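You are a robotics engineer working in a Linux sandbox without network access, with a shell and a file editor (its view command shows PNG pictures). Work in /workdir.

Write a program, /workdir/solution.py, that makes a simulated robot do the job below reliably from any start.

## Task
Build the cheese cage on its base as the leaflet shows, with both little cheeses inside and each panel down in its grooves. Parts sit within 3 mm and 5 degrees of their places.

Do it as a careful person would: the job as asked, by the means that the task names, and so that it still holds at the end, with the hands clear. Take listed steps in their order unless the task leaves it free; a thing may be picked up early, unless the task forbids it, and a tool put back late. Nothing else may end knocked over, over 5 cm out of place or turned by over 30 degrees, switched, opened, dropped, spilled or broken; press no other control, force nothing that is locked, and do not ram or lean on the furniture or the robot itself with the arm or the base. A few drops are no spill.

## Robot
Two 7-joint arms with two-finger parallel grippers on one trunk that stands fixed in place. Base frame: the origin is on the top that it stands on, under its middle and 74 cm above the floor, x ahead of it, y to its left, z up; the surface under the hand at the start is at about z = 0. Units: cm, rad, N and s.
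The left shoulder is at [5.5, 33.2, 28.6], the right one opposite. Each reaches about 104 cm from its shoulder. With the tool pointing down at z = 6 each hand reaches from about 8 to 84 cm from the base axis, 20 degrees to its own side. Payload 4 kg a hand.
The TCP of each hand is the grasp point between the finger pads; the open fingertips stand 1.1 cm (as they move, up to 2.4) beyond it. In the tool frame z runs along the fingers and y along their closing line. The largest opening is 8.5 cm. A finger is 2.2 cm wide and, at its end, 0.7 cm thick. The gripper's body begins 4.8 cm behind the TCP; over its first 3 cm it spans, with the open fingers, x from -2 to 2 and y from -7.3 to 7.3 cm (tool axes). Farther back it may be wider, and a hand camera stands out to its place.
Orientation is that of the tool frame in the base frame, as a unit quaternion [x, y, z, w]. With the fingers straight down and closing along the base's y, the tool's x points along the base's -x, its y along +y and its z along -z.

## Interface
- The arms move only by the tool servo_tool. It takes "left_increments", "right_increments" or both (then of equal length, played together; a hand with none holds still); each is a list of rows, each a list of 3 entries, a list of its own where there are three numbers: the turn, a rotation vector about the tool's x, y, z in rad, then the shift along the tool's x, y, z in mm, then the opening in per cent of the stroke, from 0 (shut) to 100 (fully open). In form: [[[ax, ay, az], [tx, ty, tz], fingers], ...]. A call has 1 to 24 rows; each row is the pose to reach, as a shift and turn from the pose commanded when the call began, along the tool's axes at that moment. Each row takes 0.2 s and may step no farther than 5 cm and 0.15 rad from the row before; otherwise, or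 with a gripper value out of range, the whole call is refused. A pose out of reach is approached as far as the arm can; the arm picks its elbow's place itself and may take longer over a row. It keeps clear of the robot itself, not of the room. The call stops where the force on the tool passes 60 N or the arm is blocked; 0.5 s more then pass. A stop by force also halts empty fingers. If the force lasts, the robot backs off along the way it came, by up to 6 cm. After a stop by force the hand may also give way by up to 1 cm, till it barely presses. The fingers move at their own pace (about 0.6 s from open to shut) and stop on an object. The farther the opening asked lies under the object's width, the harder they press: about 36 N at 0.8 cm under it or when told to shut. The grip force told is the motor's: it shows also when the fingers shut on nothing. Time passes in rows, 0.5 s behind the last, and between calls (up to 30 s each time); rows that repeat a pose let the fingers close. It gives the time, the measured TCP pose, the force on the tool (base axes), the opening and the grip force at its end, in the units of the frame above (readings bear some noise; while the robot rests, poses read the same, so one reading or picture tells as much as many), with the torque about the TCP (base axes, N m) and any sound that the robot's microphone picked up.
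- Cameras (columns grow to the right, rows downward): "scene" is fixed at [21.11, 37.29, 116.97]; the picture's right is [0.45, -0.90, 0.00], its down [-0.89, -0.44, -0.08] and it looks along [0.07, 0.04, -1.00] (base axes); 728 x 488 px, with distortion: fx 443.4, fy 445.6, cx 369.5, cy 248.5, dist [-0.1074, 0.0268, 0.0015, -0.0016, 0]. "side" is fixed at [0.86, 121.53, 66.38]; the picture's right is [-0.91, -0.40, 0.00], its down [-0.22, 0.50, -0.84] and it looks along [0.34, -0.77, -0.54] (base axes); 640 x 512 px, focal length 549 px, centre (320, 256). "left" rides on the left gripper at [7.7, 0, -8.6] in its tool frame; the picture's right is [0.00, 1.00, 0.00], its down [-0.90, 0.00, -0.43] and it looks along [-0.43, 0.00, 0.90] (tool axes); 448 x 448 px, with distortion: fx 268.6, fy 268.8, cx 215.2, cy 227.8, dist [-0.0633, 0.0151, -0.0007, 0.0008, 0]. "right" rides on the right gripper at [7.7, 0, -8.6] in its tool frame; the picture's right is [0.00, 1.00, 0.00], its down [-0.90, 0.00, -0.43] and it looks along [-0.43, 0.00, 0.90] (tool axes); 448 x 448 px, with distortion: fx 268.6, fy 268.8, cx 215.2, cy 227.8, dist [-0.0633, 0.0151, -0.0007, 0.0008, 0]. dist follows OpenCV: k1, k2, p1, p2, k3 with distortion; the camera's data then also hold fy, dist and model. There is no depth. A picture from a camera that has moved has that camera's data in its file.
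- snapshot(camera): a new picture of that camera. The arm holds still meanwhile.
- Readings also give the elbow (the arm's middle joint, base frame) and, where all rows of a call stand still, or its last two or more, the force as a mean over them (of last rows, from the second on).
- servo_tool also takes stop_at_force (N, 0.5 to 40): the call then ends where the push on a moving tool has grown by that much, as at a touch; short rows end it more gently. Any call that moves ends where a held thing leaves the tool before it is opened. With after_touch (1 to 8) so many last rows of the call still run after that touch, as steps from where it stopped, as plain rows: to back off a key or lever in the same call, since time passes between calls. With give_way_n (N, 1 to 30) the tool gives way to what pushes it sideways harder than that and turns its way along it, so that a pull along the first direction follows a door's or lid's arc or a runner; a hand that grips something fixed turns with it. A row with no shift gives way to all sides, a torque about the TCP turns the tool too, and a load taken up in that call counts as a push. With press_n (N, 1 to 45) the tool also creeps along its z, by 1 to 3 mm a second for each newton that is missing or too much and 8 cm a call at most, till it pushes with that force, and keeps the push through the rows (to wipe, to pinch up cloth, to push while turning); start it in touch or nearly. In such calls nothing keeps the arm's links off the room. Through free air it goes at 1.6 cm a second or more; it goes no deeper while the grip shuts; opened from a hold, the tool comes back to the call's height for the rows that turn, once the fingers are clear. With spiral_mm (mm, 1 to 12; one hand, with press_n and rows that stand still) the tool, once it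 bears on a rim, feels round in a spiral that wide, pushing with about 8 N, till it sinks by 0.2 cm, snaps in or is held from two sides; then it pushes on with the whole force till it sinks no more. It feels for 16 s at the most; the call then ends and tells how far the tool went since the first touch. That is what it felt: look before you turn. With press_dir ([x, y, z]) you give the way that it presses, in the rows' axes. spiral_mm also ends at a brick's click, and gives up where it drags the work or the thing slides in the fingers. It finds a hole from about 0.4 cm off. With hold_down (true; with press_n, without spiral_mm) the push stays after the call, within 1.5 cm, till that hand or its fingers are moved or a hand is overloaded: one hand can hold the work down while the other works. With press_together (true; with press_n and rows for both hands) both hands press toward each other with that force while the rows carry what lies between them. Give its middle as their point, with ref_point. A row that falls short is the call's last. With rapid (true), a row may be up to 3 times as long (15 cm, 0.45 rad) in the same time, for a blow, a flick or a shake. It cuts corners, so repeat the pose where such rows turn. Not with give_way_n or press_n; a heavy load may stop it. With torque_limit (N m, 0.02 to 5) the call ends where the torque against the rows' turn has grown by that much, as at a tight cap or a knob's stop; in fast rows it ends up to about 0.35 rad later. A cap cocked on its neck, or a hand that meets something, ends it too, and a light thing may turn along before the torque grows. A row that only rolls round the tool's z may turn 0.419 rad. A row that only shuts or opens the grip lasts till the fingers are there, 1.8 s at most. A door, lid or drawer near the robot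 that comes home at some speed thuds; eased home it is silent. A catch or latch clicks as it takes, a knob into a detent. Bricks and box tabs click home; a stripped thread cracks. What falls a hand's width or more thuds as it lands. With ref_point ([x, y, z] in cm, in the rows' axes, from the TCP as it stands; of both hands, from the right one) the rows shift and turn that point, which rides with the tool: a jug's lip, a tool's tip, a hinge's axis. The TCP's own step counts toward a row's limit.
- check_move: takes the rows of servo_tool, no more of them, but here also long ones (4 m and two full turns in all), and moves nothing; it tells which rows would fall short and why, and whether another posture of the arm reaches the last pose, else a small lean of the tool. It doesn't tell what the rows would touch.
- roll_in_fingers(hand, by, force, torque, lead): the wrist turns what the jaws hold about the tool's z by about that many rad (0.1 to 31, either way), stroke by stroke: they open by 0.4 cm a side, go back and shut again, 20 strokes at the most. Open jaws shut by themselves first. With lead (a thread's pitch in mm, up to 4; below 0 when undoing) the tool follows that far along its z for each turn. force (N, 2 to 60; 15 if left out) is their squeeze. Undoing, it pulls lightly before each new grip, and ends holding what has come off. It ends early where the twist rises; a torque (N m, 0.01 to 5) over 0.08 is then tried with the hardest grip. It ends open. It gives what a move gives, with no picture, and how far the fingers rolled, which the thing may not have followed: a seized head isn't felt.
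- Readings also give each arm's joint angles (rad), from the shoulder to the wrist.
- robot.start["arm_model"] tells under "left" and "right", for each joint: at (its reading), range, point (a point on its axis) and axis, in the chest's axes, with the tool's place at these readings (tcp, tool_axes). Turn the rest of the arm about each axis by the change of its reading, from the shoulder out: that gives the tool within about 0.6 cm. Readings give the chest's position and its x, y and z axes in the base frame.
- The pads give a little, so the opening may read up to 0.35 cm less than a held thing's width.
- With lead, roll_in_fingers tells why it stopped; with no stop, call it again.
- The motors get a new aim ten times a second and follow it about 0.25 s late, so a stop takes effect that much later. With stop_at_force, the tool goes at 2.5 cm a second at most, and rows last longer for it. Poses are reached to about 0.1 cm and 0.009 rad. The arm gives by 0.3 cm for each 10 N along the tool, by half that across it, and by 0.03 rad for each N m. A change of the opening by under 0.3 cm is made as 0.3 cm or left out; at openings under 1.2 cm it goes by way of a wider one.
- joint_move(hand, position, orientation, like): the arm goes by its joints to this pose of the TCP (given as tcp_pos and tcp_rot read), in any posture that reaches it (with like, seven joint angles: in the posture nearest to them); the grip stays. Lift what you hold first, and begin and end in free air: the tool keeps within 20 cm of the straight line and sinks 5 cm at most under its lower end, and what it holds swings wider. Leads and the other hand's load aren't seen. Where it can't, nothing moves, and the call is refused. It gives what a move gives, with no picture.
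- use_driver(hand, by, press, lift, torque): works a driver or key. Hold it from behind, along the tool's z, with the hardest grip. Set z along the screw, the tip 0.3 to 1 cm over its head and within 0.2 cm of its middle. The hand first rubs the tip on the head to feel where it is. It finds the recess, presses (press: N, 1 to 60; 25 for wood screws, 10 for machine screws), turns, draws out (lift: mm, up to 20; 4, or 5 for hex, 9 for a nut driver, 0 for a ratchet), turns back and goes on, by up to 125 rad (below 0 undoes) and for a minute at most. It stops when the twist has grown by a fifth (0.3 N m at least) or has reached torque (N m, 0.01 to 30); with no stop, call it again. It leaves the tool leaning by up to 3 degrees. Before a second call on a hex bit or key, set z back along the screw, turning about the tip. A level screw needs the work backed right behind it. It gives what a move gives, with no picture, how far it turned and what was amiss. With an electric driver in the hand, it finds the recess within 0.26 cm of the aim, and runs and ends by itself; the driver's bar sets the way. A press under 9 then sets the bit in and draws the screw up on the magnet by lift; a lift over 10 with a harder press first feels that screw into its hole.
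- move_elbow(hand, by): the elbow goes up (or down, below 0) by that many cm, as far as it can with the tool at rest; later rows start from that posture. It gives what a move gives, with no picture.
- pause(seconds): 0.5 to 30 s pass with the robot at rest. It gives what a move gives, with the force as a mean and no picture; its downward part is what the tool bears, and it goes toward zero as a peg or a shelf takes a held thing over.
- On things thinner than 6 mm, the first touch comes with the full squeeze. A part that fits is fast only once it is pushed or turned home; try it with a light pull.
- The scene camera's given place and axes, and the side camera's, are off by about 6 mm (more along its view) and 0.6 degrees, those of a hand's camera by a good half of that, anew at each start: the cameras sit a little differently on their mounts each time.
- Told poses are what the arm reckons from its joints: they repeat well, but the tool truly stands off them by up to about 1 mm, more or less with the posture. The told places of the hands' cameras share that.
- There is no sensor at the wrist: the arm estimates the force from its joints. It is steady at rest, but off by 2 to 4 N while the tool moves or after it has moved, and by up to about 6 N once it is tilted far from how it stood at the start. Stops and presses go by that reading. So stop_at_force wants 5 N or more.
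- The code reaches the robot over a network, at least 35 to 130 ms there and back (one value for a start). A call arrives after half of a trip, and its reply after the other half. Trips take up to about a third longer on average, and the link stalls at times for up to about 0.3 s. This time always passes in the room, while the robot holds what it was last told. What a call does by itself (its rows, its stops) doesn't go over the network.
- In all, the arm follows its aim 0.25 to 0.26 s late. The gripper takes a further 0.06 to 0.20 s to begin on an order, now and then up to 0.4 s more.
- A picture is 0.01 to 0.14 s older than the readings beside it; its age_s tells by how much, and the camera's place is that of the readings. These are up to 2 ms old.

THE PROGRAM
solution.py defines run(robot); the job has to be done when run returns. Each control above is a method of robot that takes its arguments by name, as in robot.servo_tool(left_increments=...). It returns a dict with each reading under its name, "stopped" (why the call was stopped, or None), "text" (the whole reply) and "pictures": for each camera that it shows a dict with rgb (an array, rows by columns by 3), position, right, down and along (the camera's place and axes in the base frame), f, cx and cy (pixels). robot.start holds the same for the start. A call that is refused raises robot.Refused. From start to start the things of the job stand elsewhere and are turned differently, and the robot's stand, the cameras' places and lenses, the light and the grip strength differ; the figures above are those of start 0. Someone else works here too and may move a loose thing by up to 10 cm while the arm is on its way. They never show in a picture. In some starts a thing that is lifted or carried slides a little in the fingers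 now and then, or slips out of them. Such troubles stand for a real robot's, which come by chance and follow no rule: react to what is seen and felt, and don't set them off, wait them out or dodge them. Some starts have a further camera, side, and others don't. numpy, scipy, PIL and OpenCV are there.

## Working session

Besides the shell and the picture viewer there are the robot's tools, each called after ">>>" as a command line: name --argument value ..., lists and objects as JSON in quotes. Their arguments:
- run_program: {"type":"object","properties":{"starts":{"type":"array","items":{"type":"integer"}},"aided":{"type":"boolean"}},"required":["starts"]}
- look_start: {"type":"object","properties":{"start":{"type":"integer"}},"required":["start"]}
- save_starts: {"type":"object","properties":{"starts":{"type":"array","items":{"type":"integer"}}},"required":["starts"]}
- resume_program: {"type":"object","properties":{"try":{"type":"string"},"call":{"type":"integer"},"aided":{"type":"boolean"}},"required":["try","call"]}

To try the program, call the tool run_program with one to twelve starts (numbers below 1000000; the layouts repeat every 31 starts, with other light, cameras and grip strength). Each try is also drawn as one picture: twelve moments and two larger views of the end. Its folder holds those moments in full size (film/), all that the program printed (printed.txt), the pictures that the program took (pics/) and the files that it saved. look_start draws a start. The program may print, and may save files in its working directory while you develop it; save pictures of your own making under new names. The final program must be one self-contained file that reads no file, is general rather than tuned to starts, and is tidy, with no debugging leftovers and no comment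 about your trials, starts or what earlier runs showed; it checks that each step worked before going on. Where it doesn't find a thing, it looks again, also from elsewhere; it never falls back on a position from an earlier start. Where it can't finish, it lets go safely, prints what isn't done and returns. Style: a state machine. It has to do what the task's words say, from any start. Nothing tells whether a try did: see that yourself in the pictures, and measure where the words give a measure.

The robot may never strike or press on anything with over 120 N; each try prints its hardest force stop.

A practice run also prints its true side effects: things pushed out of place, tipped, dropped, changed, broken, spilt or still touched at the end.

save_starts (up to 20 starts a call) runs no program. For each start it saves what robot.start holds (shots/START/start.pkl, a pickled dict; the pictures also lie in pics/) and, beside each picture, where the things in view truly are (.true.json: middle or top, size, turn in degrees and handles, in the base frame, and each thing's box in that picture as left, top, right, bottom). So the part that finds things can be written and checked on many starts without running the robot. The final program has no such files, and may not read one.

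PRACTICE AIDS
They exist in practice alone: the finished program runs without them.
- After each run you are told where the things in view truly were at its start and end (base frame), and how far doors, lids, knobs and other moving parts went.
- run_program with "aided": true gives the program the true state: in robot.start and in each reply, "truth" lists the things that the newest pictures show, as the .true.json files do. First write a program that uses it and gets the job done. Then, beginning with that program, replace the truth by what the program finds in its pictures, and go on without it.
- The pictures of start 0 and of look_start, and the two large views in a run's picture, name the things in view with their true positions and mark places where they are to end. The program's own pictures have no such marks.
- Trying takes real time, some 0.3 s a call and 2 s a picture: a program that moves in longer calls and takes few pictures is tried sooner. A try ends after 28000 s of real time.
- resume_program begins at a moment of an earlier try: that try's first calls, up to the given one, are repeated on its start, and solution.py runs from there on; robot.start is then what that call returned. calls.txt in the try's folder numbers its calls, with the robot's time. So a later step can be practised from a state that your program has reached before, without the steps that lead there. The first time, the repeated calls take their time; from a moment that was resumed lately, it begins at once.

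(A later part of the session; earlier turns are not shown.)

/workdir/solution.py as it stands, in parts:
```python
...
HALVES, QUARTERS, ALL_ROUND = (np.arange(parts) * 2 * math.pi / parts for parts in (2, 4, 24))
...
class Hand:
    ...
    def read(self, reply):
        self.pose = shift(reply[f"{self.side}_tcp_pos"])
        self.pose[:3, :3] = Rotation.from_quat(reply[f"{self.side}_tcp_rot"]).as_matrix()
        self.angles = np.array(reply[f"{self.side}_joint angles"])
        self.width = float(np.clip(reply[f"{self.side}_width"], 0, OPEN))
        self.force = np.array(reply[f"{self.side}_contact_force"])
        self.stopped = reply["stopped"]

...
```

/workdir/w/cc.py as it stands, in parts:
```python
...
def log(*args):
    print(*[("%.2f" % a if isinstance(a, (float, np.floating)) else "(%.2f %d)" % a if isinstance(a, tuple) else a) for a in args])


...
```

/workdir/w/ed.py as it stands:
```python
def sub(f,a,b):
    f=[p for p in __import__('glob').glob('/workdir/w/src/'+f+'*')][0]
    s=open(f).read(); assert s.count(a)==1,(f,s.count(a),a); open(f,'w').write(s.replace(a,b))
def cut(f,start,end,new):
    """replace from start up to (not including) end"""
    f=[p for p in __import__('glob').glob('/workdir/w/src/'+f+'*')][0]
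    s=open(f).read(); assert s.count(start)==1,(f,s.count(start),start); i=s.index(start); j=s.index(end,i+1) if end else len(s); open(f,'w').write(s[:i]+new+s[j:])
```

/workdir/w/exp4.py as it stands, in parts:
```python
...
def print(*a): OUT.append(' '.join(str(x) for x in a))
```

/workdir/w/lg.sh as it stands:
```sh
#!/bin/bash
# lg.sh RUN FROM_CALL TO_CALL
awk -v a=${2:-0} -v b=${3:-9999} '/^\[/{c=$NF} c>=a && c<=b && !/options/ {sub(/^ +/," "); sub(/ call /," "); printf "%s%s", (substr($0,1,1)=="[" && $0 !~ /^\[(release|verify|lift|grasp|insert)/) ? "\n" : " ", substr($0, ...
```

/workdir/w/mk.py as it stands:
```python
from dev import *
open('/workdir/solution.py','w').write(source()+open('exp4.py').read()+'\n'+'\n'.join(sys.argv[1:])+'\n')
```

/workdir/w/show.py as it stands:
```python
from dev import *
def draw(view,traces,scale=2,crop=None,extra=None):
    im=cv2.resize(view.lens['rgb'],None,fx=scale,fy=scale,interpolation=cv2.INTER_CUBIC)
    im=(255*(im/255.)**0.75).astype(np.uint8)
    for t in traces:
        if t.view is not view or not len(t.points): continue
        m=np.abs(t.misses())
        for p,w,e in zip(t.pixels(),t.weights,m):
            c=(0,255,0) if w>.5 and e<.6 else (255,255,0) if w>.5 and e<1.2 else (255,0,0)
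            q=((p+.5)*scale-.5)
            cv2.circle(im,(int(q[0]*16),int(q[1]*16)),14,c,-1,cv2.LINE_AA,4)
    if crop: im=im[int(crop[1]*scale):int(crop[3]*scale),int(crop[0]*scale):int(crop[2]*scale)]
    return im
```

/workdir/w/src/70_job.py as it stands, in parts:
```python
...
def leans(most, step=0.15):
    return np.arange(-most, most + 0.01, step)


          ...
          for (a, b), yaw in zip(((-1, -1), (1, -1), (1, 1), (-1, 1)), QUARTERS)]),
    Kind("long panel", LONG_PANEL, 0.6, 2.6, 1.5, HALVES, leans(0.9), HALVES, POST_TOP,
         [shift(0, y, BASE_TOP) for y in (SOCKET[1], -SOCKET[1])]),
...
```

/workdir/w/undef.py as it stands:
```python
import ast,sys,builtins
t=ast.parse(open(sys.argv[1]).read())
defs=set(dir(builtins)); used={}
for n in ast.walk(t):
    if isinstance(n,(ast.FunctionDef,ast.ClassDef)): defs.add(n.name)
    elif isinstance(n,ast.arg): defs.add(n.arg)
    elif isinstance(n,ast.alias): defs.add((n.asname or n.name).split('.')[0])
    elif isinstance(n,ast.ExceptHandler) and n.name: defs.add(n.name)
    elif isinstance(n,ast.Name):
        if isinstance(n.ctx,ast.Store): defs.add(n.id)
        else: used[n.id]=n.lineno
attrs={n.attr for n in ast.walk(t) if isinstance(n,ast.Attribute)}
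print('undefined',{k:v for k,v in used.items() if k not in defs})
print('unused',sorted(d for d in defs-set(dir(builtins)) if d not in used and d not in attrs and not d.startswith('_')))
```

```bash
cd /workdir/w; python3 - <<'E'
from ed import *
s=open('src/70_job.py').read().replace('HALVES, leans(0.9), HALVES','HALVES, leans(1.05), HALVES'); open('src/70_job.py','w').write(s)
E
python3 mk.py; python3 undef.py ../solution.py
```

```text
undefined {'RESUME': 1904, 'HOOK': 1910}
unused ['BLOCK_TOP', 'CHEESE_RADIUS', 'CHEESE_TOP', 'POST_HALF', 'persistent_id', 'persistent_load', 'sys']
```

>>> run_program --starts '[141,142,143,145,146,148,149,133,135,137]' --aided true

```text
start 141: the program ran to its end; ended at 891 s after 499 calls; force stops 0; side effects: none; picture: runs/025_start141/film.png
truly, at the start (base frame, cm): cheese cage base middle [45.1, 1.0, 1.6], turned 4.0 degrees; grooved post middle [17.3, -23.0, 6.6], turned -8.0 degrees; grooved post middle [23.2, -23.8, 6.6], turned -8.0 degrees; grooved post middle [29.2, -24.7, 6.6], turned -8.0 degrees; grooved post middle [35.1, -25.6, 6.6], turned -8.0 degrees; draining block middle [18.8, -5.8, 0.9], turned 22.0 degrees; little cheese middle [82.1, 2.3, 1.1], turned 22.0 degrees; little cheese middle [96.3, -3.5, 1.1], turned -109.0 degrees; long gauze panel middle [73.2, -6.0, 5.6], turned 88.0 degrees; long gauze panel middle [68.8, -5.9, 5.6], turned 88.0 degrees; short gauze panel middle [64.4, -5.7, 5.6], turned 88.0 degrees; short gauze panel middle [60.0, -5.5, 5.6], turned 88.0 degrees; cage roof middle [19.7, 14.3, 2.7], turned -20.0 degrees; leaflet middle [58.9, 25.8, 13.3], turned 0.0 degrees; post holder middle [26.2, -24.3, 1.2], turned -8.0 degrees; panel holder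 middle [66.6, -5.8, 1.1], turned 88.0 degrees
truly, at the end (base frame, cm): cheese cage base middle [45.1, 1.0, 1.6], turned 4.0 degrees; grooved post middle [37.3, 5.9, 6.8], turned -86.0 degrees; grooved post middle [52.2, 7.0, 6.8], turned -177.0 degrees; grooved post middle [53.0, -3.9, 6.8], turned 94.0 degrees; grooved post middle [38.0, -5.0, 6.8], turned 4.0 degrees; draining block middle [45.2, 1.0, 3.5], turned 4.0 degrees; little cheese middle [47.9, 1.2, 4.9], turned 98.0 degrees; little cheese middle [42.3, 0.8, 4.9], turned 165.0 degrees; long gauze panel middle [44.8, 6.5, 7.6], turned 4.0 degrees; long gauze panel middle [45.5, -4.4, 7.6], turned -176.0 degrees; short gauze panel middle [64.2, -5.6, 5.6], turned 88.0 degrees; short gauze panel middle [52.5, 1.6, 7.6], turned 94.0 degrees; cage roof middle [19.7, 14.3, 2.7], turned -20.0 degrees; leaflet middle [15.0, 58.1, 13.3], turned 180.0 degrees
placed 10 misses 1 cpu 78 | ?? call 87 little cheese [88.1, -2.1, 1.1] 21.0 0 err [ 6.   -4.47 -0.07] | grasp: the cheese is not where it was | witness: the left arm has no clear way | witness: the left arm has no clear way | witness: the left arm has no clear way | witness: the left arm has no clear way | witness: the left arm has no clear way | witness: the left arm has no clear way | witness: the left arm has no clear way | Not in place: short panel, roof.

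start 142: the program ran to its end; ended at 835 s after 487 calls; force stops 0; side effects: none; picture: runs/025_start142/film.png
truly, at the start (base frame, cm): cheese cage base middle [25.7, 32.6, 1.6], turned 168.0 degrees; grooved post middle [19.6, 66.6, 6.6], turned -104.0 degrees; grooved post middle [18.1, 60.8, 6.6], turned -104.0 degrees; grooved post middle [16.6, 55.0, 6.6], turned -104.0 degrees; grooved post middle [15.1, 49.2, 6.6], turned -104.0 degrees; draining block middle [34.2, 54.3, 0.9], turned 85.0 degrees; little cheese middle [37.3, 7.7, 1.1], turned -72.0 degrees; little cheese middle [37.4, -15.7, 1.1], turned 156.0 degrees; long gauze panel middle [22.3, 2.3, 5.6], turned 0.0 degrees; long gauze panel middle [22.3, 6.7, 5.6], turned 0.0 degrees; short gauze panel middle [22.4, 11.1, 5.6], turned 0.0 degrees; short gauze panel middle [22.4, 15.5, 5.6], turned 0.0 degrees; cage roof middle [55.2, 62.0, 2.7], turned -18.0 degrees; post holder middle [17.3, 57.9, 1.2], turned -104.0 degrees; leaflet middle [59.6, 17.2, 13.3], turned -93.0 degrees; panel holder middle [22.3, 8.9, 1.1], turned 0.0 degrees
truly, at the end (base frame, cm): cheese cage base middle [25.7, 32.6, 1.6], turned 168.0 degrees; grooved post middle [17.3, 28.7, 6.8], turned -11.0 degrees; grooved post middle [34.2, 36.5, 6.8], turned 168.0 degrees; grooved post middle [31.9, 25.8, 6.8], turned 79.0 degrees; grooved post middle [19.5, 39.5, 6.8], turned -102.0 degrees; draining block middle [25.7, 32.6, 3.5], turned -12.0 degrees; little cheese middle [28.6, 32.0, 4.9], turned -73.0 degrees; little cheese middle [22.9, 33.2, 4.9], turned 85.0 degrees; long gauze panel middle [26.9, 38.0, 7.6], turned 168.0 degrees; long gauze panel middle [24.7, 27.2, 7.6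], turned -11.0 degrees; short gauze panel middle [33.0, 31.2, 7.6], turned 78.0 degrees; short gauze panel middle [18.4, 34.1, 7.6], turned 79.0 degrees; cage roof middle [25.8, 32.7, 14.2], turned -11.0 degrees
placed 12 misses 0 cpu 66 | !! call 85 joint_move stopped (left hand): the held thing left the tool; the commanded pose | !! call 85 heard: thud | carry: the left arm stopped (left hand): the held thing left the tool; the commanded pose is now the | DROPPED cheese | ?? call 92 little cheese [35.4, 19.5, 1.1] -90.0 0 err [-2.04 35.09  0.05] | ?? call 457 cage roof [49.0, 66.8, 2.7] -18.0 0 err [-6.22  4.85  0.05] | The cheese cage is built.

start 143: the program ran to its end; ended at 710 s after 405 calls; force stops 0; side effects: none; picture: runs/025_start143/film.png
truly, at the start (base frame, cm): cheese cage base middle [26.5, 29.8, 1.6], turned -14.0 degrees; grooved post middle [22.8, 66.3, 6.6], turned -101.0 degrees; grooved post middle [21.7, 60.4, 6.6], turned -101.0 degrees; grooved post middle [20.6, 54.5, 6.6], turned -101.0 degrees; grooved post middle [19.5, 48.6, 6.6], turned -101.0 degrees; draining block middle [33.9, 63.5, 0.9], turned -99.0 degrees; little cheese middle [13.2, -9.3, 1.5], turned 12.0 degrees; little cheese middle [28.7, -15.1, 1.1], turned 67.0 degrees; long gauze panel middle [27.8, 1.9, 5.6], turned 0.0 degrees; long gauze panel middle [27.8, 6.3, 5.6], turned 0.0 degrees; short gauze panel middle [27.8, 10.7, 5.6], turned 0.0 degrees; short gauze panel middle [27.8, 15.1, 5.6], turned 0.0 degrees; cage roof middle [50.3, 58.5, 2.7], turned -112.0 degrees; leaflet middle [59.5, 16.8, 13.3], turned -70.0 degrees; panel holder middle [27.8, 8.5, 1.1], turned 0.0 degrees; post holder middle [21.1, 57.5, 1.2],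 turned -101.0 degrees
truly, at the end (base frame, cm): cheese cage base middle [26.5, 29.8, 1.6], turned -14.0 degrees; grooved post middle [18.0, 26.2, 6.8], turned -14.0 degrees; grooved post middle [35.1, 33.4, 6.8], turned 166.0 degrees; grooved post middle [20.6, 36.9, 6.8], turned -104.0 degrees; grooved post middle [32.5, 22.8, 6.8], turned 76.0 degrees; draining block middle [26.5, 29.9, 3.5], turned 166.0 degrees; little cheese middle [29.1, 29.2, 4.9], turned 57.0 degrees; little cheese middle [24.0, 30.5, 4.9], turned 54.0 degrees; long gauze panel middle [25.3, 24.6, 7.6], turned -13.0 degrees; long gauze panel middle [27.9, 35.2, 7.6], turned -14.0 degrees; short gauze panel middle [19.3, 31.6, 7.6], turned 76.0 degrees; short gauze panel middle [33.8, 28.1, 7.6], turned 76.0 degrees; cage roof middle [26.6, 29.9, 14.2], turned 166.0 degrees
placed 12 misses 0 cpu 61 | The cheese cage is built.

start 145: the program ran to its end; ended at 793 s after 458 calls; force stops 0; side effects: none; picture: runs/025_start145/film.png
truly, at the start (base frame, cm): cheese cage base middle [28.6, 48.2, 1.6], turned -178.0 degrees; grooved post middle [5.6, 74.3, 6.6], turned -90.0 degrees; grooved post middle [5.6, 68.3, 6.6], turned -90.0 degrees; grooved post middle [5.6, 62.3, 6.6], turned -90.0 degrees; grooved post middle [5.7, 56.3, 6.6], turned -90.0 degrees; draining block middle [30.1, 78.2, 0.9], turned -92.0 degrees; little cheese middle [44.7, 40.3, 1.1], turned -132.0 degrees; little cheese middle [40.9, 27.1, 1.1], turned -121.0 degrees; long gauze panel middle [23.0, 20.5, 5.6], turned 2.0 degrees; long gauze panel middle [22.8, 24.9, 5.6], turned 2.0 degrees; short gauze panel middle [22.6, 29.3, 5.6], turned 2.0 degrees; short gauze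 panel middle [22.5, 33.7, 5.6], turned 2.0 degrees; cage roof middle [50.0, 72.5, 2.7], turned 178.0 degrees; leaflet middle [60.2, 39.8, 13.3], turned -89.0 degrees; oak stave middle [26.3, -14.3, 5.2], turned -90.0 degrees; oak stave middle [21.5, -14.3, 5.2], turned -90.0 degrees
truly, at the end (base frame, cm): cheese cage base middle [28.6, 48.2, 1.6], turned -178.0 degrees; grooved post middle [21.3, 42.3, 6.8], turned 3.0 degrees; grooved post middle [35.8, 54.0, 6.8], turned -177.0 degrees; grooved post middle [36.2, 43.0, 6.8], turned 92.0 degrees; grooved post middle [20.8, 53.4, 6.8], turned -88.0 degrees; draining block middle [28.5, 48.1, 3.5], turned -177.0 degrees; little cheese middle [31.3, 48.2, 4.9], turned 110.0 degrees; little cheese middle [25.7, 48.1, 4.9], turned -57.0 degrees; long gauze panel middle [28.8, 42.7, 7.6], turned 3.0 degrees; long gauze panel middle [28.3, 53.6, 7.6], turned 2.0 degrees; short gauze panel middle [36.0, 48.4, 7.6], turned 92.0 degrees; short gauze panel middle [21.0, 47.9, 7.6], turned 92.0 degrees; cage roof middle [28.6, 48.1, 14.2], turned -178.0 degrees; post holder middle [5.6, 65.3, 1.2], turned -90.0 degrees
placed 12 misses 0 cpu 67 | ?? call 67 little cheese [40.0, 18.5, 1.1] -120.0 0 err [-0.86 -8.67  0.05] | inspect: the cheese is not where it was | The cheese cage is built.

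start 146: the program ran to its end; ended at 721 s after 419 calls; force stops 0; side effects: none; picture: runs/025_start146/film.png
truly, at the start (base frame, cm): cheese cage base middle [44.0, -11.7, 1.6], turned -2.0 degrees; grooved post middle [6.4, -13.5, 6.6], turned -6.0 degrees; grooved post middle [12.4, -14.1, 6.6], turned -6.0 degrees; grooved post middle [18.3, -14.8, 6.6], turned -6.0 degrees; grooved post middle [24.3, -15.4, 6.6], turned -6.0 degrees; draining block middle [13.8, -2.7, 0.9], turned 172.0 degrees; little cheese middle [89.3, -21.0, 1.1], turned 50.0 degrees; little cheese middle [70.6, -22.8, 1.1], turned -17.0 degrees; long gauze panel middle [72.8, -3.7, 5.6], turned 100.0 degrees; long gauze panel middle [68.4, -4.5, 5.6], turned 100.0 degrees; short gauze panel middle [64.1, -5.2, 5.6], turned 100.0 degrees; short gauze panel middle [59.7, -5.9, 5.6], turned 100.0 degrees; cage roof middle [19.9, 17.4, 2.7], turned -9.0 degrees; leaflet middle [57.4, 27.9, 13.3], turned 9.0 degrees; panel holder middle [66.2, -4.8, 1.1], turned 100.0 degrees; small beech board middle [84.0, -11.0, 0.4], turned 0.0 degrees
truly, at the end (base frame, cm): cheese cage base middle [44.0, -11.7, 1.6], turned -2.0 degrees; grooved post middle [51.6, -6.5, 6.8], turned 178.0 degrees; grooved post middle [51.3, -17.4, 6.8], turned 88.0 degrees; grooved post middle [36.7, -6.0, 6.8], turned -92.0 degrees; grooved post middle [36.3, -16.9, 6.8], turned -2.0 degrees; draining block middle [43.9, -11.7, 3.5], turned 178.0 degrees; little cheese middle [41.2, -11.6, 4.9], turned -177.0 degrees; little cheese middle [46.8, -11.8, 4.9], turned 25.0 degrees; long gauze panel middle [43.8, -17.1, 7.6], turned 178.0 degrees; long gauze panel middle [44.1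, -6.3, 7.6], turned 178.0 degrees; short gauze panel middle [64.0, -4.8, 5.6], turned 99.0 degrees; short gauze panel middle [51.4, -12.0, 7.6], turned 88.0 degrees; cage roof middle [19.9, 17.4, 2.7], turned -9.0 degrees; leaflet middle [15.0, 58.1, 13.3], turned 180.0 degrees
placed 10 misses 0 cpu 58 | witness: the right arm has no clear way | witness: the right arm has no clear way | witness: the right arm has no clear way | witness: the right arm has no clear way | witness: the right arm has no clear way | witness: the right arm has no clear way | witness: the right arm has no clear way | Not in place: short panel, roof.

start 148: the program ran to its end; ended at 843 s after 477 calls; force stops 0; side effects: none; picture: runs/025_start148/film.png
truly, at the start (base frame, cm): cheese cage base middle [33.7, 41.0, 1.6], turned -99.0 degrees; grooved post middle [10.4, 74.5, 6.6], turned -54.0 degrees; grooved post middle [13.9, 69.7, 6.6], turned -54.0 degrees; grooved post middle [17.5, 64.9, 6.6], turned -54.0 degrees; grooved post middle [21.1, 60.0, 6.6], turned -54.0 degrees; draining block middle [32.8, 69.2, 0.9], turned -71.0 degrees; little cheese middle [13.0, 7.8, 1.9], turned -154.0 degrees; little cheese middle [32.0, 3.6, 1.1], turned -93.0 degrees; long gauze panel middle [32.2, 12.6, 5.6], turned 5.0 degrees; long gauze panel middle [31.9, 17.0, 5.6], turned 5.0 degrees; short gauze panel middle [31.5, 21.4, 5.6], turned 5.0 degrees; short gauze panel middle [31.1, 25.8, 5.6], turned 5.0 degrees; cage roof middle [64.0, 60.0, 2.7], turned -91.0 degrees; post holder middle [15.7, 67.3, 1.2], turned -54.0 degrees; oak stave middle [31.3, -19.3, 5.2], turned -90.0 degrees; panel holder middle [31.7, 19.2, 1.1], turned 5.0 degrees
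truly, at the end (base frame, cm): cheese cage base middle [33.7, 41.0, 1.6], turned -99.0 degrees; grooved post middle [40.3, 47.4, 6.8], turned 171.0 degrees; grooved post middle [29.4, 49.2, 6.8], turned -99.0 degrees; draining block middle [33.7, 40.9, 3.5], turned -99.0 degrees; little cheese middle [34.1, 43.7, 4.9], turned -88.0 degrees; little cheese middle [33.4, 37.9, 4.9], turned -102.0 degrees; long gauze panel middle [28.3, 41.8, 7.6], turned 81.0 degrees; long gauze panel middle [39.1, 40.1, 7.6], turned 81.0 degrees; short gauze panel middle [32.5, 33.6, 7.6], turned -9.0 degrees; short gauze panel middle [34.9, 48.3, 7.6], turned 171.0 degrees; cage roof middle [33.7, 41.0, 14.2], turned -99.0 degrees
placed 12 misses 0 cpu 66 | ?? call 78 little cheese [25.1, 2.5, 1.1] -93.0 0 err [-6.89 -1.01  0.09] | grasp: the cheese is not where it was | The cheese cage is built.

start 149: the program ran to its end; ended at 728 s after 422 calls; force stops 0; side effects: none; picture: runs/025_start149/film.png
truly, at the start (base frame, cm): cheese cage base middle [43.5, -10.4, 1.6], turned -79.0 degrees; grooved post middle [11.2, -15.9, 6.6], turned 10.0 degrees; grooved post middle [17.1, -14.9, 6.6], turned 10.0 degrees; grooved post middle [23.0, -13.9, 6.6], turned 10.0 degrees; grooved post middle [28.9, -12.8, 6.6], turned 10.0 degrees; draining block middle [17.1, -4.1, 0.9], turned 1.0 degrees; little cheese middle [63.3, 3.6, 1.1], turned -151.0 degrees; little cheese middle [93.4, -17.5, 1.5], turned 172.0 degrees; long gauze panel middle [71.7, -19.0, 5.6], turned 72.0 degrees; long gauze panel middle [67.5, -17.6, 5.6], turned 72.0 degrees; short gauze panel middle [63.3, -16.3, 5.6], turned 72.0 degrees; short gauze panel middle [59.1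, -15.0, 5.6], turned 72.0 degrees; cage roof middle [19.8, 15.2, 2.7], turned 29.0 degrees; leaflet middle [56.8, 29.1, 13.3], turned 10.0 degrees; post holder middle [20.1, -14.4, 1.2], turned 10.0 degrees; panel holder middle [65.4, -17.0, 1.1], turned 72.0 degrees
truly, at the end (base frame, cm): cheese cage base middle [43.5, -10.4, 1.6], turned -79.0 degrees; grooved post middle [47.3, -2.0, 6.8], turned -168.0 degrees; grooved post middle [50.3, -16.7, 6.8], turned 101.0 degrees; grooved post middle [36.6, -4.2, 6.8], turned -79.0 degrees; grooved post middle [39.6, -18.8, 6.8], turned 11.0 degrees; draining block middle [43.5, -10.3, 3.5], turned -79.0 degrees; little cheese middle [42.9, -7.7, 4.9], turned 171.0 degrees; little cheese middle [44.0, -13.0, 4.9], turned -100.0 degrees; long gauze panel middle [48.8, -9.3, 7.6], turned 102.0 degrees; long gauze panel middle [38.1, -11.6, 7.6], turned 102.0 degrees; short gauze panel middle [42.0, -3.1, 7.6], turned -169.0 degrees; short gauze panel middle [44.9, -17.7, 7.6], turned 11.0 degrees; cage roof middle [43.5, -10.4, 14.2], turned -78.0 degrees; leaflet middle [15.0, 58.1, 13.3], turned 180.0 degrees
placed 12 misses 0 cpu 53 | The cheese cage is built.

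start 133: the program ran to its end; ended at 721 s after 425 calls; force stops 0; side effects: none; picture: runs/025_start133/film.png
truly, at the start (base frame, cm): cheese cage base middle [27.2, 46.3, 1.6], turned -87.0 degrees; grooved post middle [12.0, 72.2, 6.6], turned -93.0 degrees; grooved post middle [11.7, 66.2, 6.6], turned -93.0 degrees; grooved post middle [11.4, 60.2, 6.6], turned -93.0 degrees; grooved post middle [11.1, 54.2, 6.6], turned -93.0 degrees; draining block middle [26.8, 68.4, 0.9], turned 71.0 degrees; little cheese middle [39.2, 13.1, 1.1], turned -169.0 degrees; little cheese middle [29.1, 5.5, 1.1], turned 129.0 degrees; long gauze panel middle [21.8, 17.3, 5.6], turned -1.0 degrees; long gauze panel middle [21.8, 21.7, 5.6], turned -1.0 degrees; short gauze panel middle [21.9, 26.1, 5.6], turned -1.0 degrees; short gauze panel middle [21.9, 30.5, 5.6], turned -1.0 degrees; cage roof middle [55.0, 77.1, 2.7], turned -79.0 degrees; leaflet middle [52.1, 42.2, 13.3], turned -92.0 degrees; oak stave middle [26.3, -14.3, 5.2], turned -90.0 degrees; oak stave middle [21.5, -14.3, 5.2], turned -90.0 degrees
truly, at the end (base frame, cm): cheese cage base middle [27.2, 46.3, 1.6], turned -87.0 degrees; grooved post middle [22.2, 38.5, 6.8], turned 3.0 degrees; grooved post middle [32.3, 54.0, 6.8], turned -176.0 degrees; grooved post middle [33.1, 39.1, 6.8], turned 93.0 degrees; grooved post middle [21.3, 53.4, 6.8], turned -87.0 degrees; draining block middle [27.2, 46.3, 3.5], turned 93.0 degrees; little cheese middle [27.1, 49.1, 4.9], turned -52.0 degrees; little cheese middle [27.4, 43.4, 4.9], turned -149.0 degrees; long gauze panel middle [32.7, 46.6, 7.6], turned 93.0 degrees; long gauze panel middle [21.8, 46.0, 7.6],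 turned 93.0 degrees; short gauze panel middle [26.8, 53.7, 7.6], turned 3.0 degrees; short gauze panel middle [27.6, 38.8, 7.6], turned 3.0 degrees; cage roof middle [27.3, 46.2, 14.2], turned -87.0 degrees; post holder middle [11.6, 63.2, 1.2], turned -93.0 degrees
placed 12 misses 0 cpu 58 | The cheese cage is built.

start 135: the program ran to its end; ended at 631 s after 379 calls; force stops 0; side effects: none; picture: runs/025_start135/film.png
truly, at the start (base frame, cm): cheese cage base middle [43.8, -19.6, 1.6], turned 66.0 degrees; grooved post middle [10.2, -11.9, 6.6], turned 3.0 degrees; grooved post middle [16.2, -11.7, 6.6], turned 3.0 degrees; grooved post middle [22.2, -11.4, 6.6], turned 3.0 degrees; grooved post middle [28.2, -11.1, 6.6], turned 3.0 degrees; draining block middle [40.4, 1.0, 0.9], turned -35.0 degrees; little cheese middle [89.1, -0.9, 1.1], turned -12.0 degrees; little cheese middle [66.1, -14.5, 1.1], turned -9.0 degrees; long gauze panel middle [67.7, 5.0, 5.6], turned 98.0 degrees; long gauze panel middle [63.3, 4.4, 5.6], turned 98.0 degrees; short gauze panel middle [58.9, 3.9, 5.6], turned 98.0 degrees; short gauze panel middle [54.6, 3.3, 5.6], turned 98.0 degrees; cage roof middle [15.9, 15.3, 2.7], turned -77.0 degrees; leaflet middle [49.8, 25.3, 13.3], turned 0.0 degrees; panel holder middle [61.1, 4.2, 1.1], turned 98.0 degrees; post holder middle [19.2, -11.5, 1.2], turned 3.0 degrees
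truly, at the end (base frame, cm): cheese cage base middle [43.8, -19.6, 1.6], turned 66.0 degrees; grooved post middle [51.9, -14.9, 6.8], turned 156.0 degrees; grooved post middle [35.8, -24.2, 6.8], turned -24.0 degrees; grooved post middle [45.8, -28.7, 6.8], turned 66.0 degrees; grooved post middle [41.9, -10.5, 6.8], turned -114.0 degrees; draining block middle [43.9, -19.5, 3.5], turned -114.0 degrees; little cheese middle [42.6, -22.3, 4.9], turned 24.0 degrees; little cheese middle [45.1, -17.0, 4.9], turned -3.0 degrees; long gauze panel middle [67.7, 5.1, 5.6], turned 97.0 degrees; long gauze panel middle [63.3, 4.4, 5.6], turned 98.0 degrees; short gauze panel middle [58.9, 3.9, 5.6], turned 98.0 degrees; short gauze panel middle [54.6, 3.3, 5.6], turned 98.0 degrees; cage roof middle [15.9, 15.3, 2.7], turned -77.0 degrees; leaflet middle [15.0, 58.1, 13.3], turned 180.0 degrees
placed 7 misses 0 cpu 53 | !! call 84 servo_tool stopped in row 4 (right hand): the held thing left the tool; the comma | lift: the cheese has left the fingers | DROPPED cheese | witness: the right arm has no clear way | witness: the right arm has no clear way | witness: the right arm has no clear way | witness: the right arm has no clear way | witness: the right arm has no clear way | witness: the right arm has no clear way | witness: the right arm has no clear way | Not in place: long panel, long panel, short panel, sho

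start 137: the program ran to its end; ended at 715 s after 433 calls; force stops 0; side effects: none; picture: runs/025_start137/film.png
truly, at the start (base frame, cm): cheese cage base middle [36.2, 41.3, 1.6], turned -97.0 degrees; grooved post middle [14.6, 75.9, 6.6], turned -71.0 degrees; grooved post middle [16.5, 70.2, 6.6], turned -71.0 degrees; grooved post middle [18.5, 64.5, 6.6], turned -71.0 degrees; grooved post middle [20.5, 58.8, 6.6], turned -71.0 degrees; draining block middle [17.2, 42.7, 0.9], turned -47.0 degrees; little cheese middle [39.8, 3.6, 1.1], turned -76.0 degrees; little cheese middle [39.9, 21.3, 1.1], turned 21.0 degrees; long gauze panel middle [25.1, 12.5, 5.6], turned 5.0 degrees; long gauze panel middle [24.7, 16.9, 5.6], turned 5.0 degrees; short gauze panel middle [24.3, 21.3, 5.6], turned 5.0 degrees; short gauze panel middle [23.9, 25.7, 5.6], turned 5.0 degrees; cage roof middle [48.4, 72.4, 2.7], turned -35.0 degrees; small beech board middle [24.0, 1.0, 0.4], turned -90.0 degrees; leaflet middle [60.9, 30.6, 13.3], turned -103.0 degrees; oak stave middle [31.3, -19.3, 5.2], turned -90.0 degrees
truly, at the end (base frame, cm): cheese cage base middle [36.2, 41.3, 1.6], turned -97.0 degrees; grooved post middle [42.6, 48.0, 6.8], turned 172.0 degrees; grooved post middle [29.7, 34.5, 6.8], turned -8.0 degrees; grooved post middle [31.7, 49.4, 6.8], turned -97.0 degrees; grooved post middle [40.6, 33.2, 6.8], turned 83.0 degrees; draining block middle [36.2, 41.2, 3.5], turned -98.0 degrees; little cheese middle [36.6, 43.8, 4.9], turned -83.0 degrees; little cheese middle [35.8, 38.5, 4.9], turned 30.0 degrees; long gauze panel middle [30.8, 41.9, 7.6], turned 82.0 degrees; long gauze panel middle [41.6, 40.6, 7.6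], turned 83.0 degrees; short gauze panel middle [35.1, 33.8, 7.6], turned -8.0 degrees; short gauze panel middle [37.1, 48.6, 7.6], turned -7.0 degrees; cage roof middle [36.2, 41.3, 14.2], turned -97.0 degrees
placed 12 misses 1 cpu 61 | The cheese cage is built.
```

```bash
cd /workdir/runs; grep -h -B1 -A1 "  verify" 025_*/log.txt | grep -v '^--' | awk '/^\[verify/{k=$2 $3; sub(/call/,"",k)} /^  verify/{print k, $0}' | sort -k1,1 -k3,3 | sed 's/  */ /g' | cut -c1-175 | awk '{c[$1]++; if(c[$1]<=5) print}'; grep -h "  others" 025_*/log.txt | grep -o '([0-9.]* [0-9]*)' | tr -d '()' | awk '$2>=15 && $1<0.55' | sort | tr '\n' ';'
```

```text
 verify (0.93 100) [-0.04 -0.02 0. 0. -0. 0. ] alt (0.94 100) [-0.06 -0.04 0. -0. 0. 0.01] base (0.95 132) [ 0.06 -0.05 0. ]
 verify (0.92 102) [ 0.03 -0. -0. -0. 0. 0. ] alt (0.90 102) [-0. -0.02 -0.05 -0. 0. 0.01] base (0.99 179) [0.05 0.02 0. ]
 verify (0.86 105) [-0.03 -0.02 -0. 0. 0. 0. ] alt (0.86 105) [-0.03 -0.01 -0.04 0. 0. 0.01] base (0.86 241) [-0.03 -0.02 -0. ]
 verify (0.84 107) [-0.04 -0.01 0. 0. -0. -0. ] alt (0.83 107) [-0.05 -0.01 -0.01 0. -0. -0. ] base (0.98 154) [ 0.16 0.05 -0. ]
 verify (0.98 107) [ 0.01 -0.03 0. 0. 0. 0. ] alt (0.97 109) [ 0.05 -0.01 0.04 0. -0. 0. ] base (0.98 107) [0.04 0.03 0. ]
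0.33 105;0.36 108;0.42 67;0.49 73;0.54 44;
```

```bash
cd /workdir/w; ./lg.sh 025_start142 70 110 | cut -c1-420; ./lg.sh 025_start135 70 100 | cut -c1-420;  grep -h "watch\|back_off\|missed" ../runs/025_start{137,141,148}/log.txt | cut -c1-90 | paste - - | head -50
```

```text
[approach] cheese 70  sight (0.91 70)  at [37.26  7.72  1.02] -60 t1 off 0.05 [grasp] cheese 73  sight (0.88 99)  at [37.21  7.68  1.02] -60 t1 off 0.06  shut 4.45 [-0.5 -0.1 -0.7] None [lift] cheese 81  lifted 4.45 [-0.2 -0.4 -0.4] None  held 4.45 0.82 [-0.07  0.01  0.    0.  ] slid 0.01
[carry] cheese 84  !! 85 joint_move stopped (left hand): the held thing left the tool; the commanded pose   !! 85 heard: thud carry: the left arm stopped (left hand): the held thing left the tool; the commanded pose is now the measured one
[recover] cheese 85 DROPPED cheese
[survey] cheese 88  ?? 92 little cheese [35.4, 19.5, 1.1] -90.0 0 err [-2.04 35.09  0.05]   still roof 0.87 0.02  still base 0.94 0.12  still post holder 0.91 0.02  still panel holder 0.93 0.05  still cheese 0.92 0.02  find cheese 0.83+0.88 [35.38 19.43  1.05] 0 t0

[choose] cheese 73  plan right cheese [ 66.08 -14.48   1.13] 120 t1 cost 0.23 lean 0.40
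[approach] cheese 74  sight (0.88 70)  at [ 66.1  -14.47   1.13] 120 t1 off 0.02 [grasp] cheese 77  sight (0.84 102)  at [ 66.09 -14.56   1.13] 120 t1 off 0.11  shut 4.52 [0.6 0.8 2.5] None [lift] cheese 82  !! 84 servo_tool stopped in row 4 (right hand): the held thing left the tool; the comma  lifted 0.00 [1.  1.6 0.1] stopped in row 4 (right hand): the held thing left the tool; the commanded pose is now the measur
[recover] cheese 85 DROPPED cheese
[survey] cheese 89  still roof 0.86 0.14  still base 0.94 0.16  still post holder 0.84 0.05  still panel holder 0.91 0.04  still cheese 0.96 0.03  find cheese 0.78+0.95 [ 65.65 -14.41   1.05] -0 t0
  watch base (0.90 723) [0.07 0.03 0.05]	  watch (0.81 133) [ 0.1   0.01 -0.04 -0.01] 0.13
  watch base (0.91 715) [0.05 0.   0.01]	  watch (0.76 130) [-0.01  0.01 -0.02  0.01] 0.07
  watch base (0.90 703) [ 0.06 -0.01 -0.  ]	  watch (0.55 120) [-0.5   0.   -0.02 -0.  ] 0.53
[back_off] long panel call 278	  missed at 9.05
  watch base (0.92 720) [ 0.05 -0.02  0.  ]	  watch (0.78 131) [0.52 0.02 0.04 0.  ] 0.55
  watch base (0.92 713) [ 0.05 -0.03  0.  ]	  watch (0.75 130) [ 0.01  0.01 -0.   -0.  ] 0.02
  watch base (0.90 704) [ 0.05 -0.02 -0.  ]	  watch (0.77 117) [ 0.02  0.01 -0.03 -0.  ] 0.05
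  watch base (0.88 775) [0.05 0.09 0.1 ]	  watch (0.74 127) [ 0.11 -0.    0.05  0.  ] 0.17
  watch base (0.87 764) [0.04 0.12 0.06]	  watch (0.74 123) [ 0.01 -0.01 -0.03 -0.01] 0.09
  watch base (0.88 751) [0.03 0.12 0.07]	  watch (0.71 111) [ 0.01 -0.01 -0.03 -0.  ] 0.04
  watch base (0.82 688) [0.2  0.07 0.07]	  watch (0.98 103) [ 0.09 -0.   -0.03 -0.01] 0.13
  watch base (0.82 626) [0.18 0.13 0.04]	  watch (0.96 121) [-0.06  0.    0.04  0.  ] 0.07
  watch base (0.84 565) [0.16 0.13 0.05]	  watch (0.92 113) [0.01 0.01 0.01 0.  ] 0.03
  watch base (0.84 717) [-0.06  0.13  0.11]	  watch (1.00 103) [ 0.17 -0.02  0.58 -0.06] 0.92
  watch base (0.84 713) [-0.05  0.12  0.15]	  watch (0.99 102) [-0.   -0.02 -0.02 -0.  ] 0.02
  watch base (0.85 697) [-0.04  0.12  0.16]	  watch (0.95 95) [-0.01 -0.01 -0.02  0.01] 0.06
[back_off] cheese call 152	  missed at 0.36
  watch base (0.92 805) [ 0.04 -0.1   0.08]	  watch (0.79 134) [-0.14 -0.   -0.21 -0.  ] 0.30
  watch base (0.90 799) [ 0.01 -0.11  0.07]	  watch (0.90 128) [ 0.01 -0.01 -0.02 -0.  ] 0.03
  watch base (0.91 783) [ 0.01 -0.11  0.07]	  watch (0.92 119) [-0.01 -0.01  0.03  0.  ] 0.05
  watch base (0.39 533) [ 0.01 -0.09  0.04]	  watch (0.57 116) [ 0.04 -0.   -0.03  0.  ] 0.07
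  watch base (0.39 501) [-0.01 -0.09  0.06]	  watch (0.61 115) [ 0.11  0.    0.17 -0.04] 0.44
  watch base (0.40 501) [-0.01 -0.08  0.07]	  watch (0.62 115) [-0.12 -0.   -0.16  0.03] 0.43
  watch base (0.40 502) [-0.01 -0.09  0.06]	  watch (0.58 115) [ 0.1  -0.    0.14 -0.04] 0.49
  watch base (0.42 474) [-0.01 -0.08  0.07]	  watch (0.42 109) [-0. -0.  0. -0.] 0.00
  watch base (0.91 680) [ 0.14 -0.04  0.1 ]	  watch (0.97 125) [ 0.   -0.01  0.1  -0.02] 0.24
  watch base (0.91 676) [0.13 0.01 0.08]	  watch (0.94 123) [ 0.01 -0.   -0.03  0.  ] 0.07
  watch base (0.93 658) [0.13 0.01 0.08]	  watch (0.98 114) [ 0.   -0.01  0.02 -0.01] 0.08
  watch base (0.89 746) [ 0.01 -0.02 -0.  ]	  watch (0.83 133) [-0.05  0.    0.05 -0.01] 0.18
  watch base (0.90 737) [ 0.    0.07 -0.02]	  watch (0.83 127) [-0.03  0.01 -0.02 -0.  ] 0.06
  watch base (0.90 728) [ 0.    0.07 -0.02]	  watch (0.80 112) [ 0.02  0.01 -0.01  0.  ] 0.04
  watch base (0.89 641) [-0.02  0.09 -0.05]	  watch (0.81 136) [-0.03  0.01  0.02  0.02] 0.20
  watch base (0.90 586) [ 0.02  0.14 -0.06]	  watch (0.79 127) [ 0.01  0.01  0.   -0.  ] 0.05
  watch base (0.90 563) [ 0.02  0.14 -0.06]	  watch (0.78 112) [-0.01  0.01 -0.   -0.  ] 0.01
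  watch base (0.90 709) [-0.11  0.1   0.03]	  watch (0.98 125) [ 0.09 -0.01 -0.06 -0.01] 0.14
  watch base (0.90 704) [-0.13  0.11 -0.01]	  watch (0.99 122) [ 0.01 -0.02 -0.01  0.  ] 0.02
  watch base (0.91 686) [-0.12  0.11 -0.01]	  watch (0.96 114) [ 0.01 -0.01 -0.04 -0.  ] 0.04
  watch base (0.87 650) [ 0.08  0.06 -0.08]	  watch (0.96 125) [ 0.06 -0.   -0.08 -0.02] 0.17
  watch base (0.87 615) [ 0.07  0.09 -0.08]	  watch (0.96 123) [ 0.01 -0.    0.04  0.  ] 0.06
  watch base (0.87 575) [ 0.05  0.08 -0.05]	  watch (0.94 113) [ 0.01 -0.    0.03 -0.  ] 0.03
```

```bash
cd /workdir/w; cat > vs.py <<'E'
import re,glob,sys,numpy as np
R={}
for f in sorted(glob.glob('/workdir/runs/%s_*/log.txt'%sys.argv[1])):
    for l in open(f):
        if l.startswith('[verify]'): k=l[9:].split(' call')[0]; n=l.split()[-1]
        if l.startswith('  verify'):
            v=[float(x) for x in re.findall(r'-?\d+\.?\d*',l)]
            R.setdefault(k,[]).append((v[0],v[1],np.abs(v[2:5]).max(),np.abs(v[5:8]).max(),v[8],v[9],np.abs(v[10:13]).max(),np.abs(v[13:16]).max(),v[16],v[17],f.split('/')[3],n))
for k,v in R.items():
    a=np.array([x[:10] for x in v]); print(k,len(v),'median',np.median(a,0).round(2))
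    for x in sorted(v)[:3]+sorted(v,key=lambda x:x[0]-x[4])[:2]+sorted(v,key=lambda x:-x[2])[:1]: print('    ',x[10:],np.round(x[:10],2).tolist())
E
python3 vs.py 025; grep -n -B3 "watch base (0.39 533" ../runs/025_start141/log.txt; grep -n "others.*(0.3[36] 10" ../runs/025_*/log.txt | cut -c1-200
```

```text
draining block 10 median [9.600e-01 2.245e+02 5.000e-02 0.000e+00 9.600e-01 2.250e+02 9.000e-02
 1.000e-02 9.300e-01 3.210e+02]
     ('025_start146', '63') [0.92, 224.0, 0.03, 0.0, 0.92, 225.0, 0.05, 0.0, 0.95, 268.0]
     ('025_start145', '60') [0.96, 221.0, 0.05, 0.0, 0.97, 221.0, 0.06, 0.0, 0.88, 321.0]
     ('025_start135', '66') [0.96, 221.0, 0.08, 0.0, 0.96, 221.0, 0.07, 0.01, 0.96, 321.0]
     ('025_start145', '60') [0.96, 221.0, 0.05, 0.0, 0.97, 221.0, 0.06, 0.0, 0.88, 321.0]
     ('025_start149', '69') [0.97, 246.0, 0.07, 0.0, 0.98, 247.0, 0.13, 0.01, 0.97, 325.0]
     ('025_start135', '66') [0.96, 221.0, 0.08, 0.0, 0.96, 221.0, 0.07, 0.01, 0.96, 321.0]
cheese 20 median [8.20e-01 7.55e+01 6.00e-02 0.00e+00 8.60e-01 7.70e+01 3.80e-01 1.00e-02
 9.50e-01 2.64e+02]
     ('025_start145', '168') [0.7, 67.0, 0.08, 0.0, 0.9, 85.0, 1.48, 0.05, 0.91, 327.0]
     ('025_start137', '99') [0.7, 75.0, 0.04, 0.0, 0.7, 77.0, 0.78, 0.01, 0.96, 263.0]
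     ('025_start137', '131') [0.73, 34.0, 0.11, 0.0, 0.91, 35.0, 0.25, 0.01, 0.95, 239.0]
     ('025_start145', '168') [0.7, 67.0, 0.08, 0.0, 0.9, 85.0, 1.48, 0.05, 0.91, 327.0]
     ('025_start137', '131') [0.73, 34.0, 0.11, 0.0, 0.91, 35.0, 0.25, 0.01, 0.95, 239.0]
     ('025_start148', '149') [0.91, 59.0, 0.18, 0.0, 0.9, 61.0, 0.19, 0.02, 0.85, 280.0]
post 40 median [9.300e-01 1.155e+02 3.000e-02 0.000e+00 9.400e-01 1.150e+02 6.000e-02
 1.000e-02 9.400e-01 1.895e+02]
     ('025_start145', '195') [0.74, 111.0, 0.03, 0.0, 0.72, 97.0, 0.05, 0.0, 0.83, 241.0]
     ('025_start148', '210') [0.82, 132.0, 0.03, 0.0, 0.82, 120.0, 0.06, 0.01, 0.93, 239.0]
     ('025_start143', '176') [0.84, 107.0, 0.04, 0.0, 0.83, 107.0, 0.05, 0.0, 0.98, 154.0]
     ('025_start148', '260') [0.85, 114.0, 0.06, 0.0, 0.89, 114.0, 0.09, 0.0, 0.99, 175.0]
     ('025_start149', '195') [0.93, 130.0, 0.07, 0.01, 0.97, 119.0, 0.12, 0.01, 0.93, 277.0]
     ('025_start149', '168') [0.91, 128.0, 0.11, 0.01, 0.93, 127.0, 0.13, 0.01, 0.93, 204.0]
long panel 18 median [9.00e-01 8.60e+01 2.00e-02 0.00e+00 8.90e-01 9.20e+01 2.00e-01 1.00e-02
 9.40e-01 1.65e+02]
     ('025_start141', '353') [0.57, 73.0, 0.01, 0.0, 0.77, 111.0, 2.45, 0.01, 0.98, 182.0]
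     ('025_start137', '336') [0.68, 80.0, 0.07, 0.0, 0.84, 84.0, 0.36, 0.05, 0.93, 178.0]
     ('025_start145', '310') [0.79, 96.0, 0.01, 0.0, 0.79, 96.0, 0.2, 0.0, 0.88, 164.0]
     ('025_start141', '353') [0.57, 73.0, 0.01, 0.0, 0.77, 111.0, 2.45, 0.01, 0.98, 182.0]
     ('025_start137', '336') [0.68, 80.0, 0.07, 0.0, 0.84, 84.0, 0.36, 0.05, 0.93, 178.0]
     ('025_start137', '336') [0.68, 80.0, 0.07, 0.0, 0.84, 84.0, 0.36, 0.05, 0.93, 178.0]
short panel 16 median [9.20e-01 5.20e+01 5.00e-02 0.00e+00 9.40e-01 5.25e+01 2.40e-01 1.00e-02
 8.70e-01 1.40e+02]
     ('025_start133', '392') [0.54, 52.0, 0.15, 0.01, 0.94, 52.0, 0.27, 0.03, 0.9, 123.0]
     ('025_start145', '431') [0.56, 53.0, 0.07, 0.0, 0.56, 52.0, 0.09, 0.01, 0.73, 163.0]
     ('025_start149', '359') [0.58, 43.0, 0.03, 0.0, 0.68, 53.0, 0.41, 0.01, 1.0, 142.0]
     ('025_start133', '392') [0.54, 52.0, 0.15, 0.01, 0.94, 52.0, 0.27, 0.03, 0.9, 123.0]
     ('025_start143', '376') [0.81, 55.0, 0.08, 0.0, 0.94, 62.0, 0.38, 0.04, 0.99, 81.0]
     ('025_start133', '392') [0.54, 52.0, 0.15, 0.01, 0.94, 52.0, 0.27, 0.03, 0.9, 123.0]
roof 7 median [9.40e-01 1.98e+02 5.00e-02 0.00e+00 9.40e-01 1.98e+02 7.00e-02 0.00e+00
 0.00e+00 0.00e+00]
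     ('025_start137', '430') [0.81, 193.0, 0.05, 0.0, 0.81, 193.0, 0.06, 0.0, 0.0, 0.0]
     ('025_start145', '455') [0.83, 198.0, 0.06, 0.0, 0.83, 198.0, 0.09, 0.0, 0.0, 0.0]
     ('025_start142', '483') [0.91, 285.0, 0.13, 0.0, 0.93, 284.0, 0.12, 0.0, 0.97, 119.0]
     ('025_start142', '483') [0.91, 285.0, 0.13, 0.0, 0.93, 284.0, 0.12, 0.0, 0.97, 119.0]
     ('025_start133', '422') [0.97, 254.0, 0.05, 0.0, 0.97, 253.0, 0.07, 0.0, 0.94, 91.0]
     ('025_start142', '483') [0.91, 285.0, 0.13, 0.0, 0.93, 284.0, 0.12, 0.0, 0.97, 119.0]
351-  base (0.88 381) [-0.05 -0.02 -0.  ]
352-[witness] long panel call 375
353-[engage] long panel call 377
354:  watch base (0.39 533) [ 0.01 -0.09  0.04]
../runs/025_start137/log.txt:351:  others (0.67 97) (0.97 39) (0.72 39) (0.87 105) (0.83 84) (0.83 84) (0.36 108) (0.57 61) (0.79 75) (0.70 82)
../runs/025_start142/log.txt:367:  others (0.83 94) (0.89 36) (0.89 37) (0.33 105) (0.94 109) (0.92 105) (0.92 118) (0.95 76) (1.00 63) (1.00 80)
```

```bash
cd /workdir/w; cat t12.py; python3 t12.py 025_start141 378,385
```

```text
from dev import *
from show import draw
C=module(); d=shots(sys.argv[1]); ims=[]
for n in sys.argv[2].split(','):
    v,T=replay(C,d,int(n)); 
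    if len(sys.argv)>3:
        nxt=next(s for s in d['shots'] if s['n']>=int(sys.argv[3])); v2,T=replay(C,d,nxt['n']); v.mount=v2.mount
    tr=[C.Trace(v,t,T).measure(3) for t in T]
    im=draw(v,tr,scale=1.5); cv2.putText(im,str(v.shot['n']),(5,25),0,.8,(255,255,0),2); ims.append(im)
mont(ims,2,'a.png')
```

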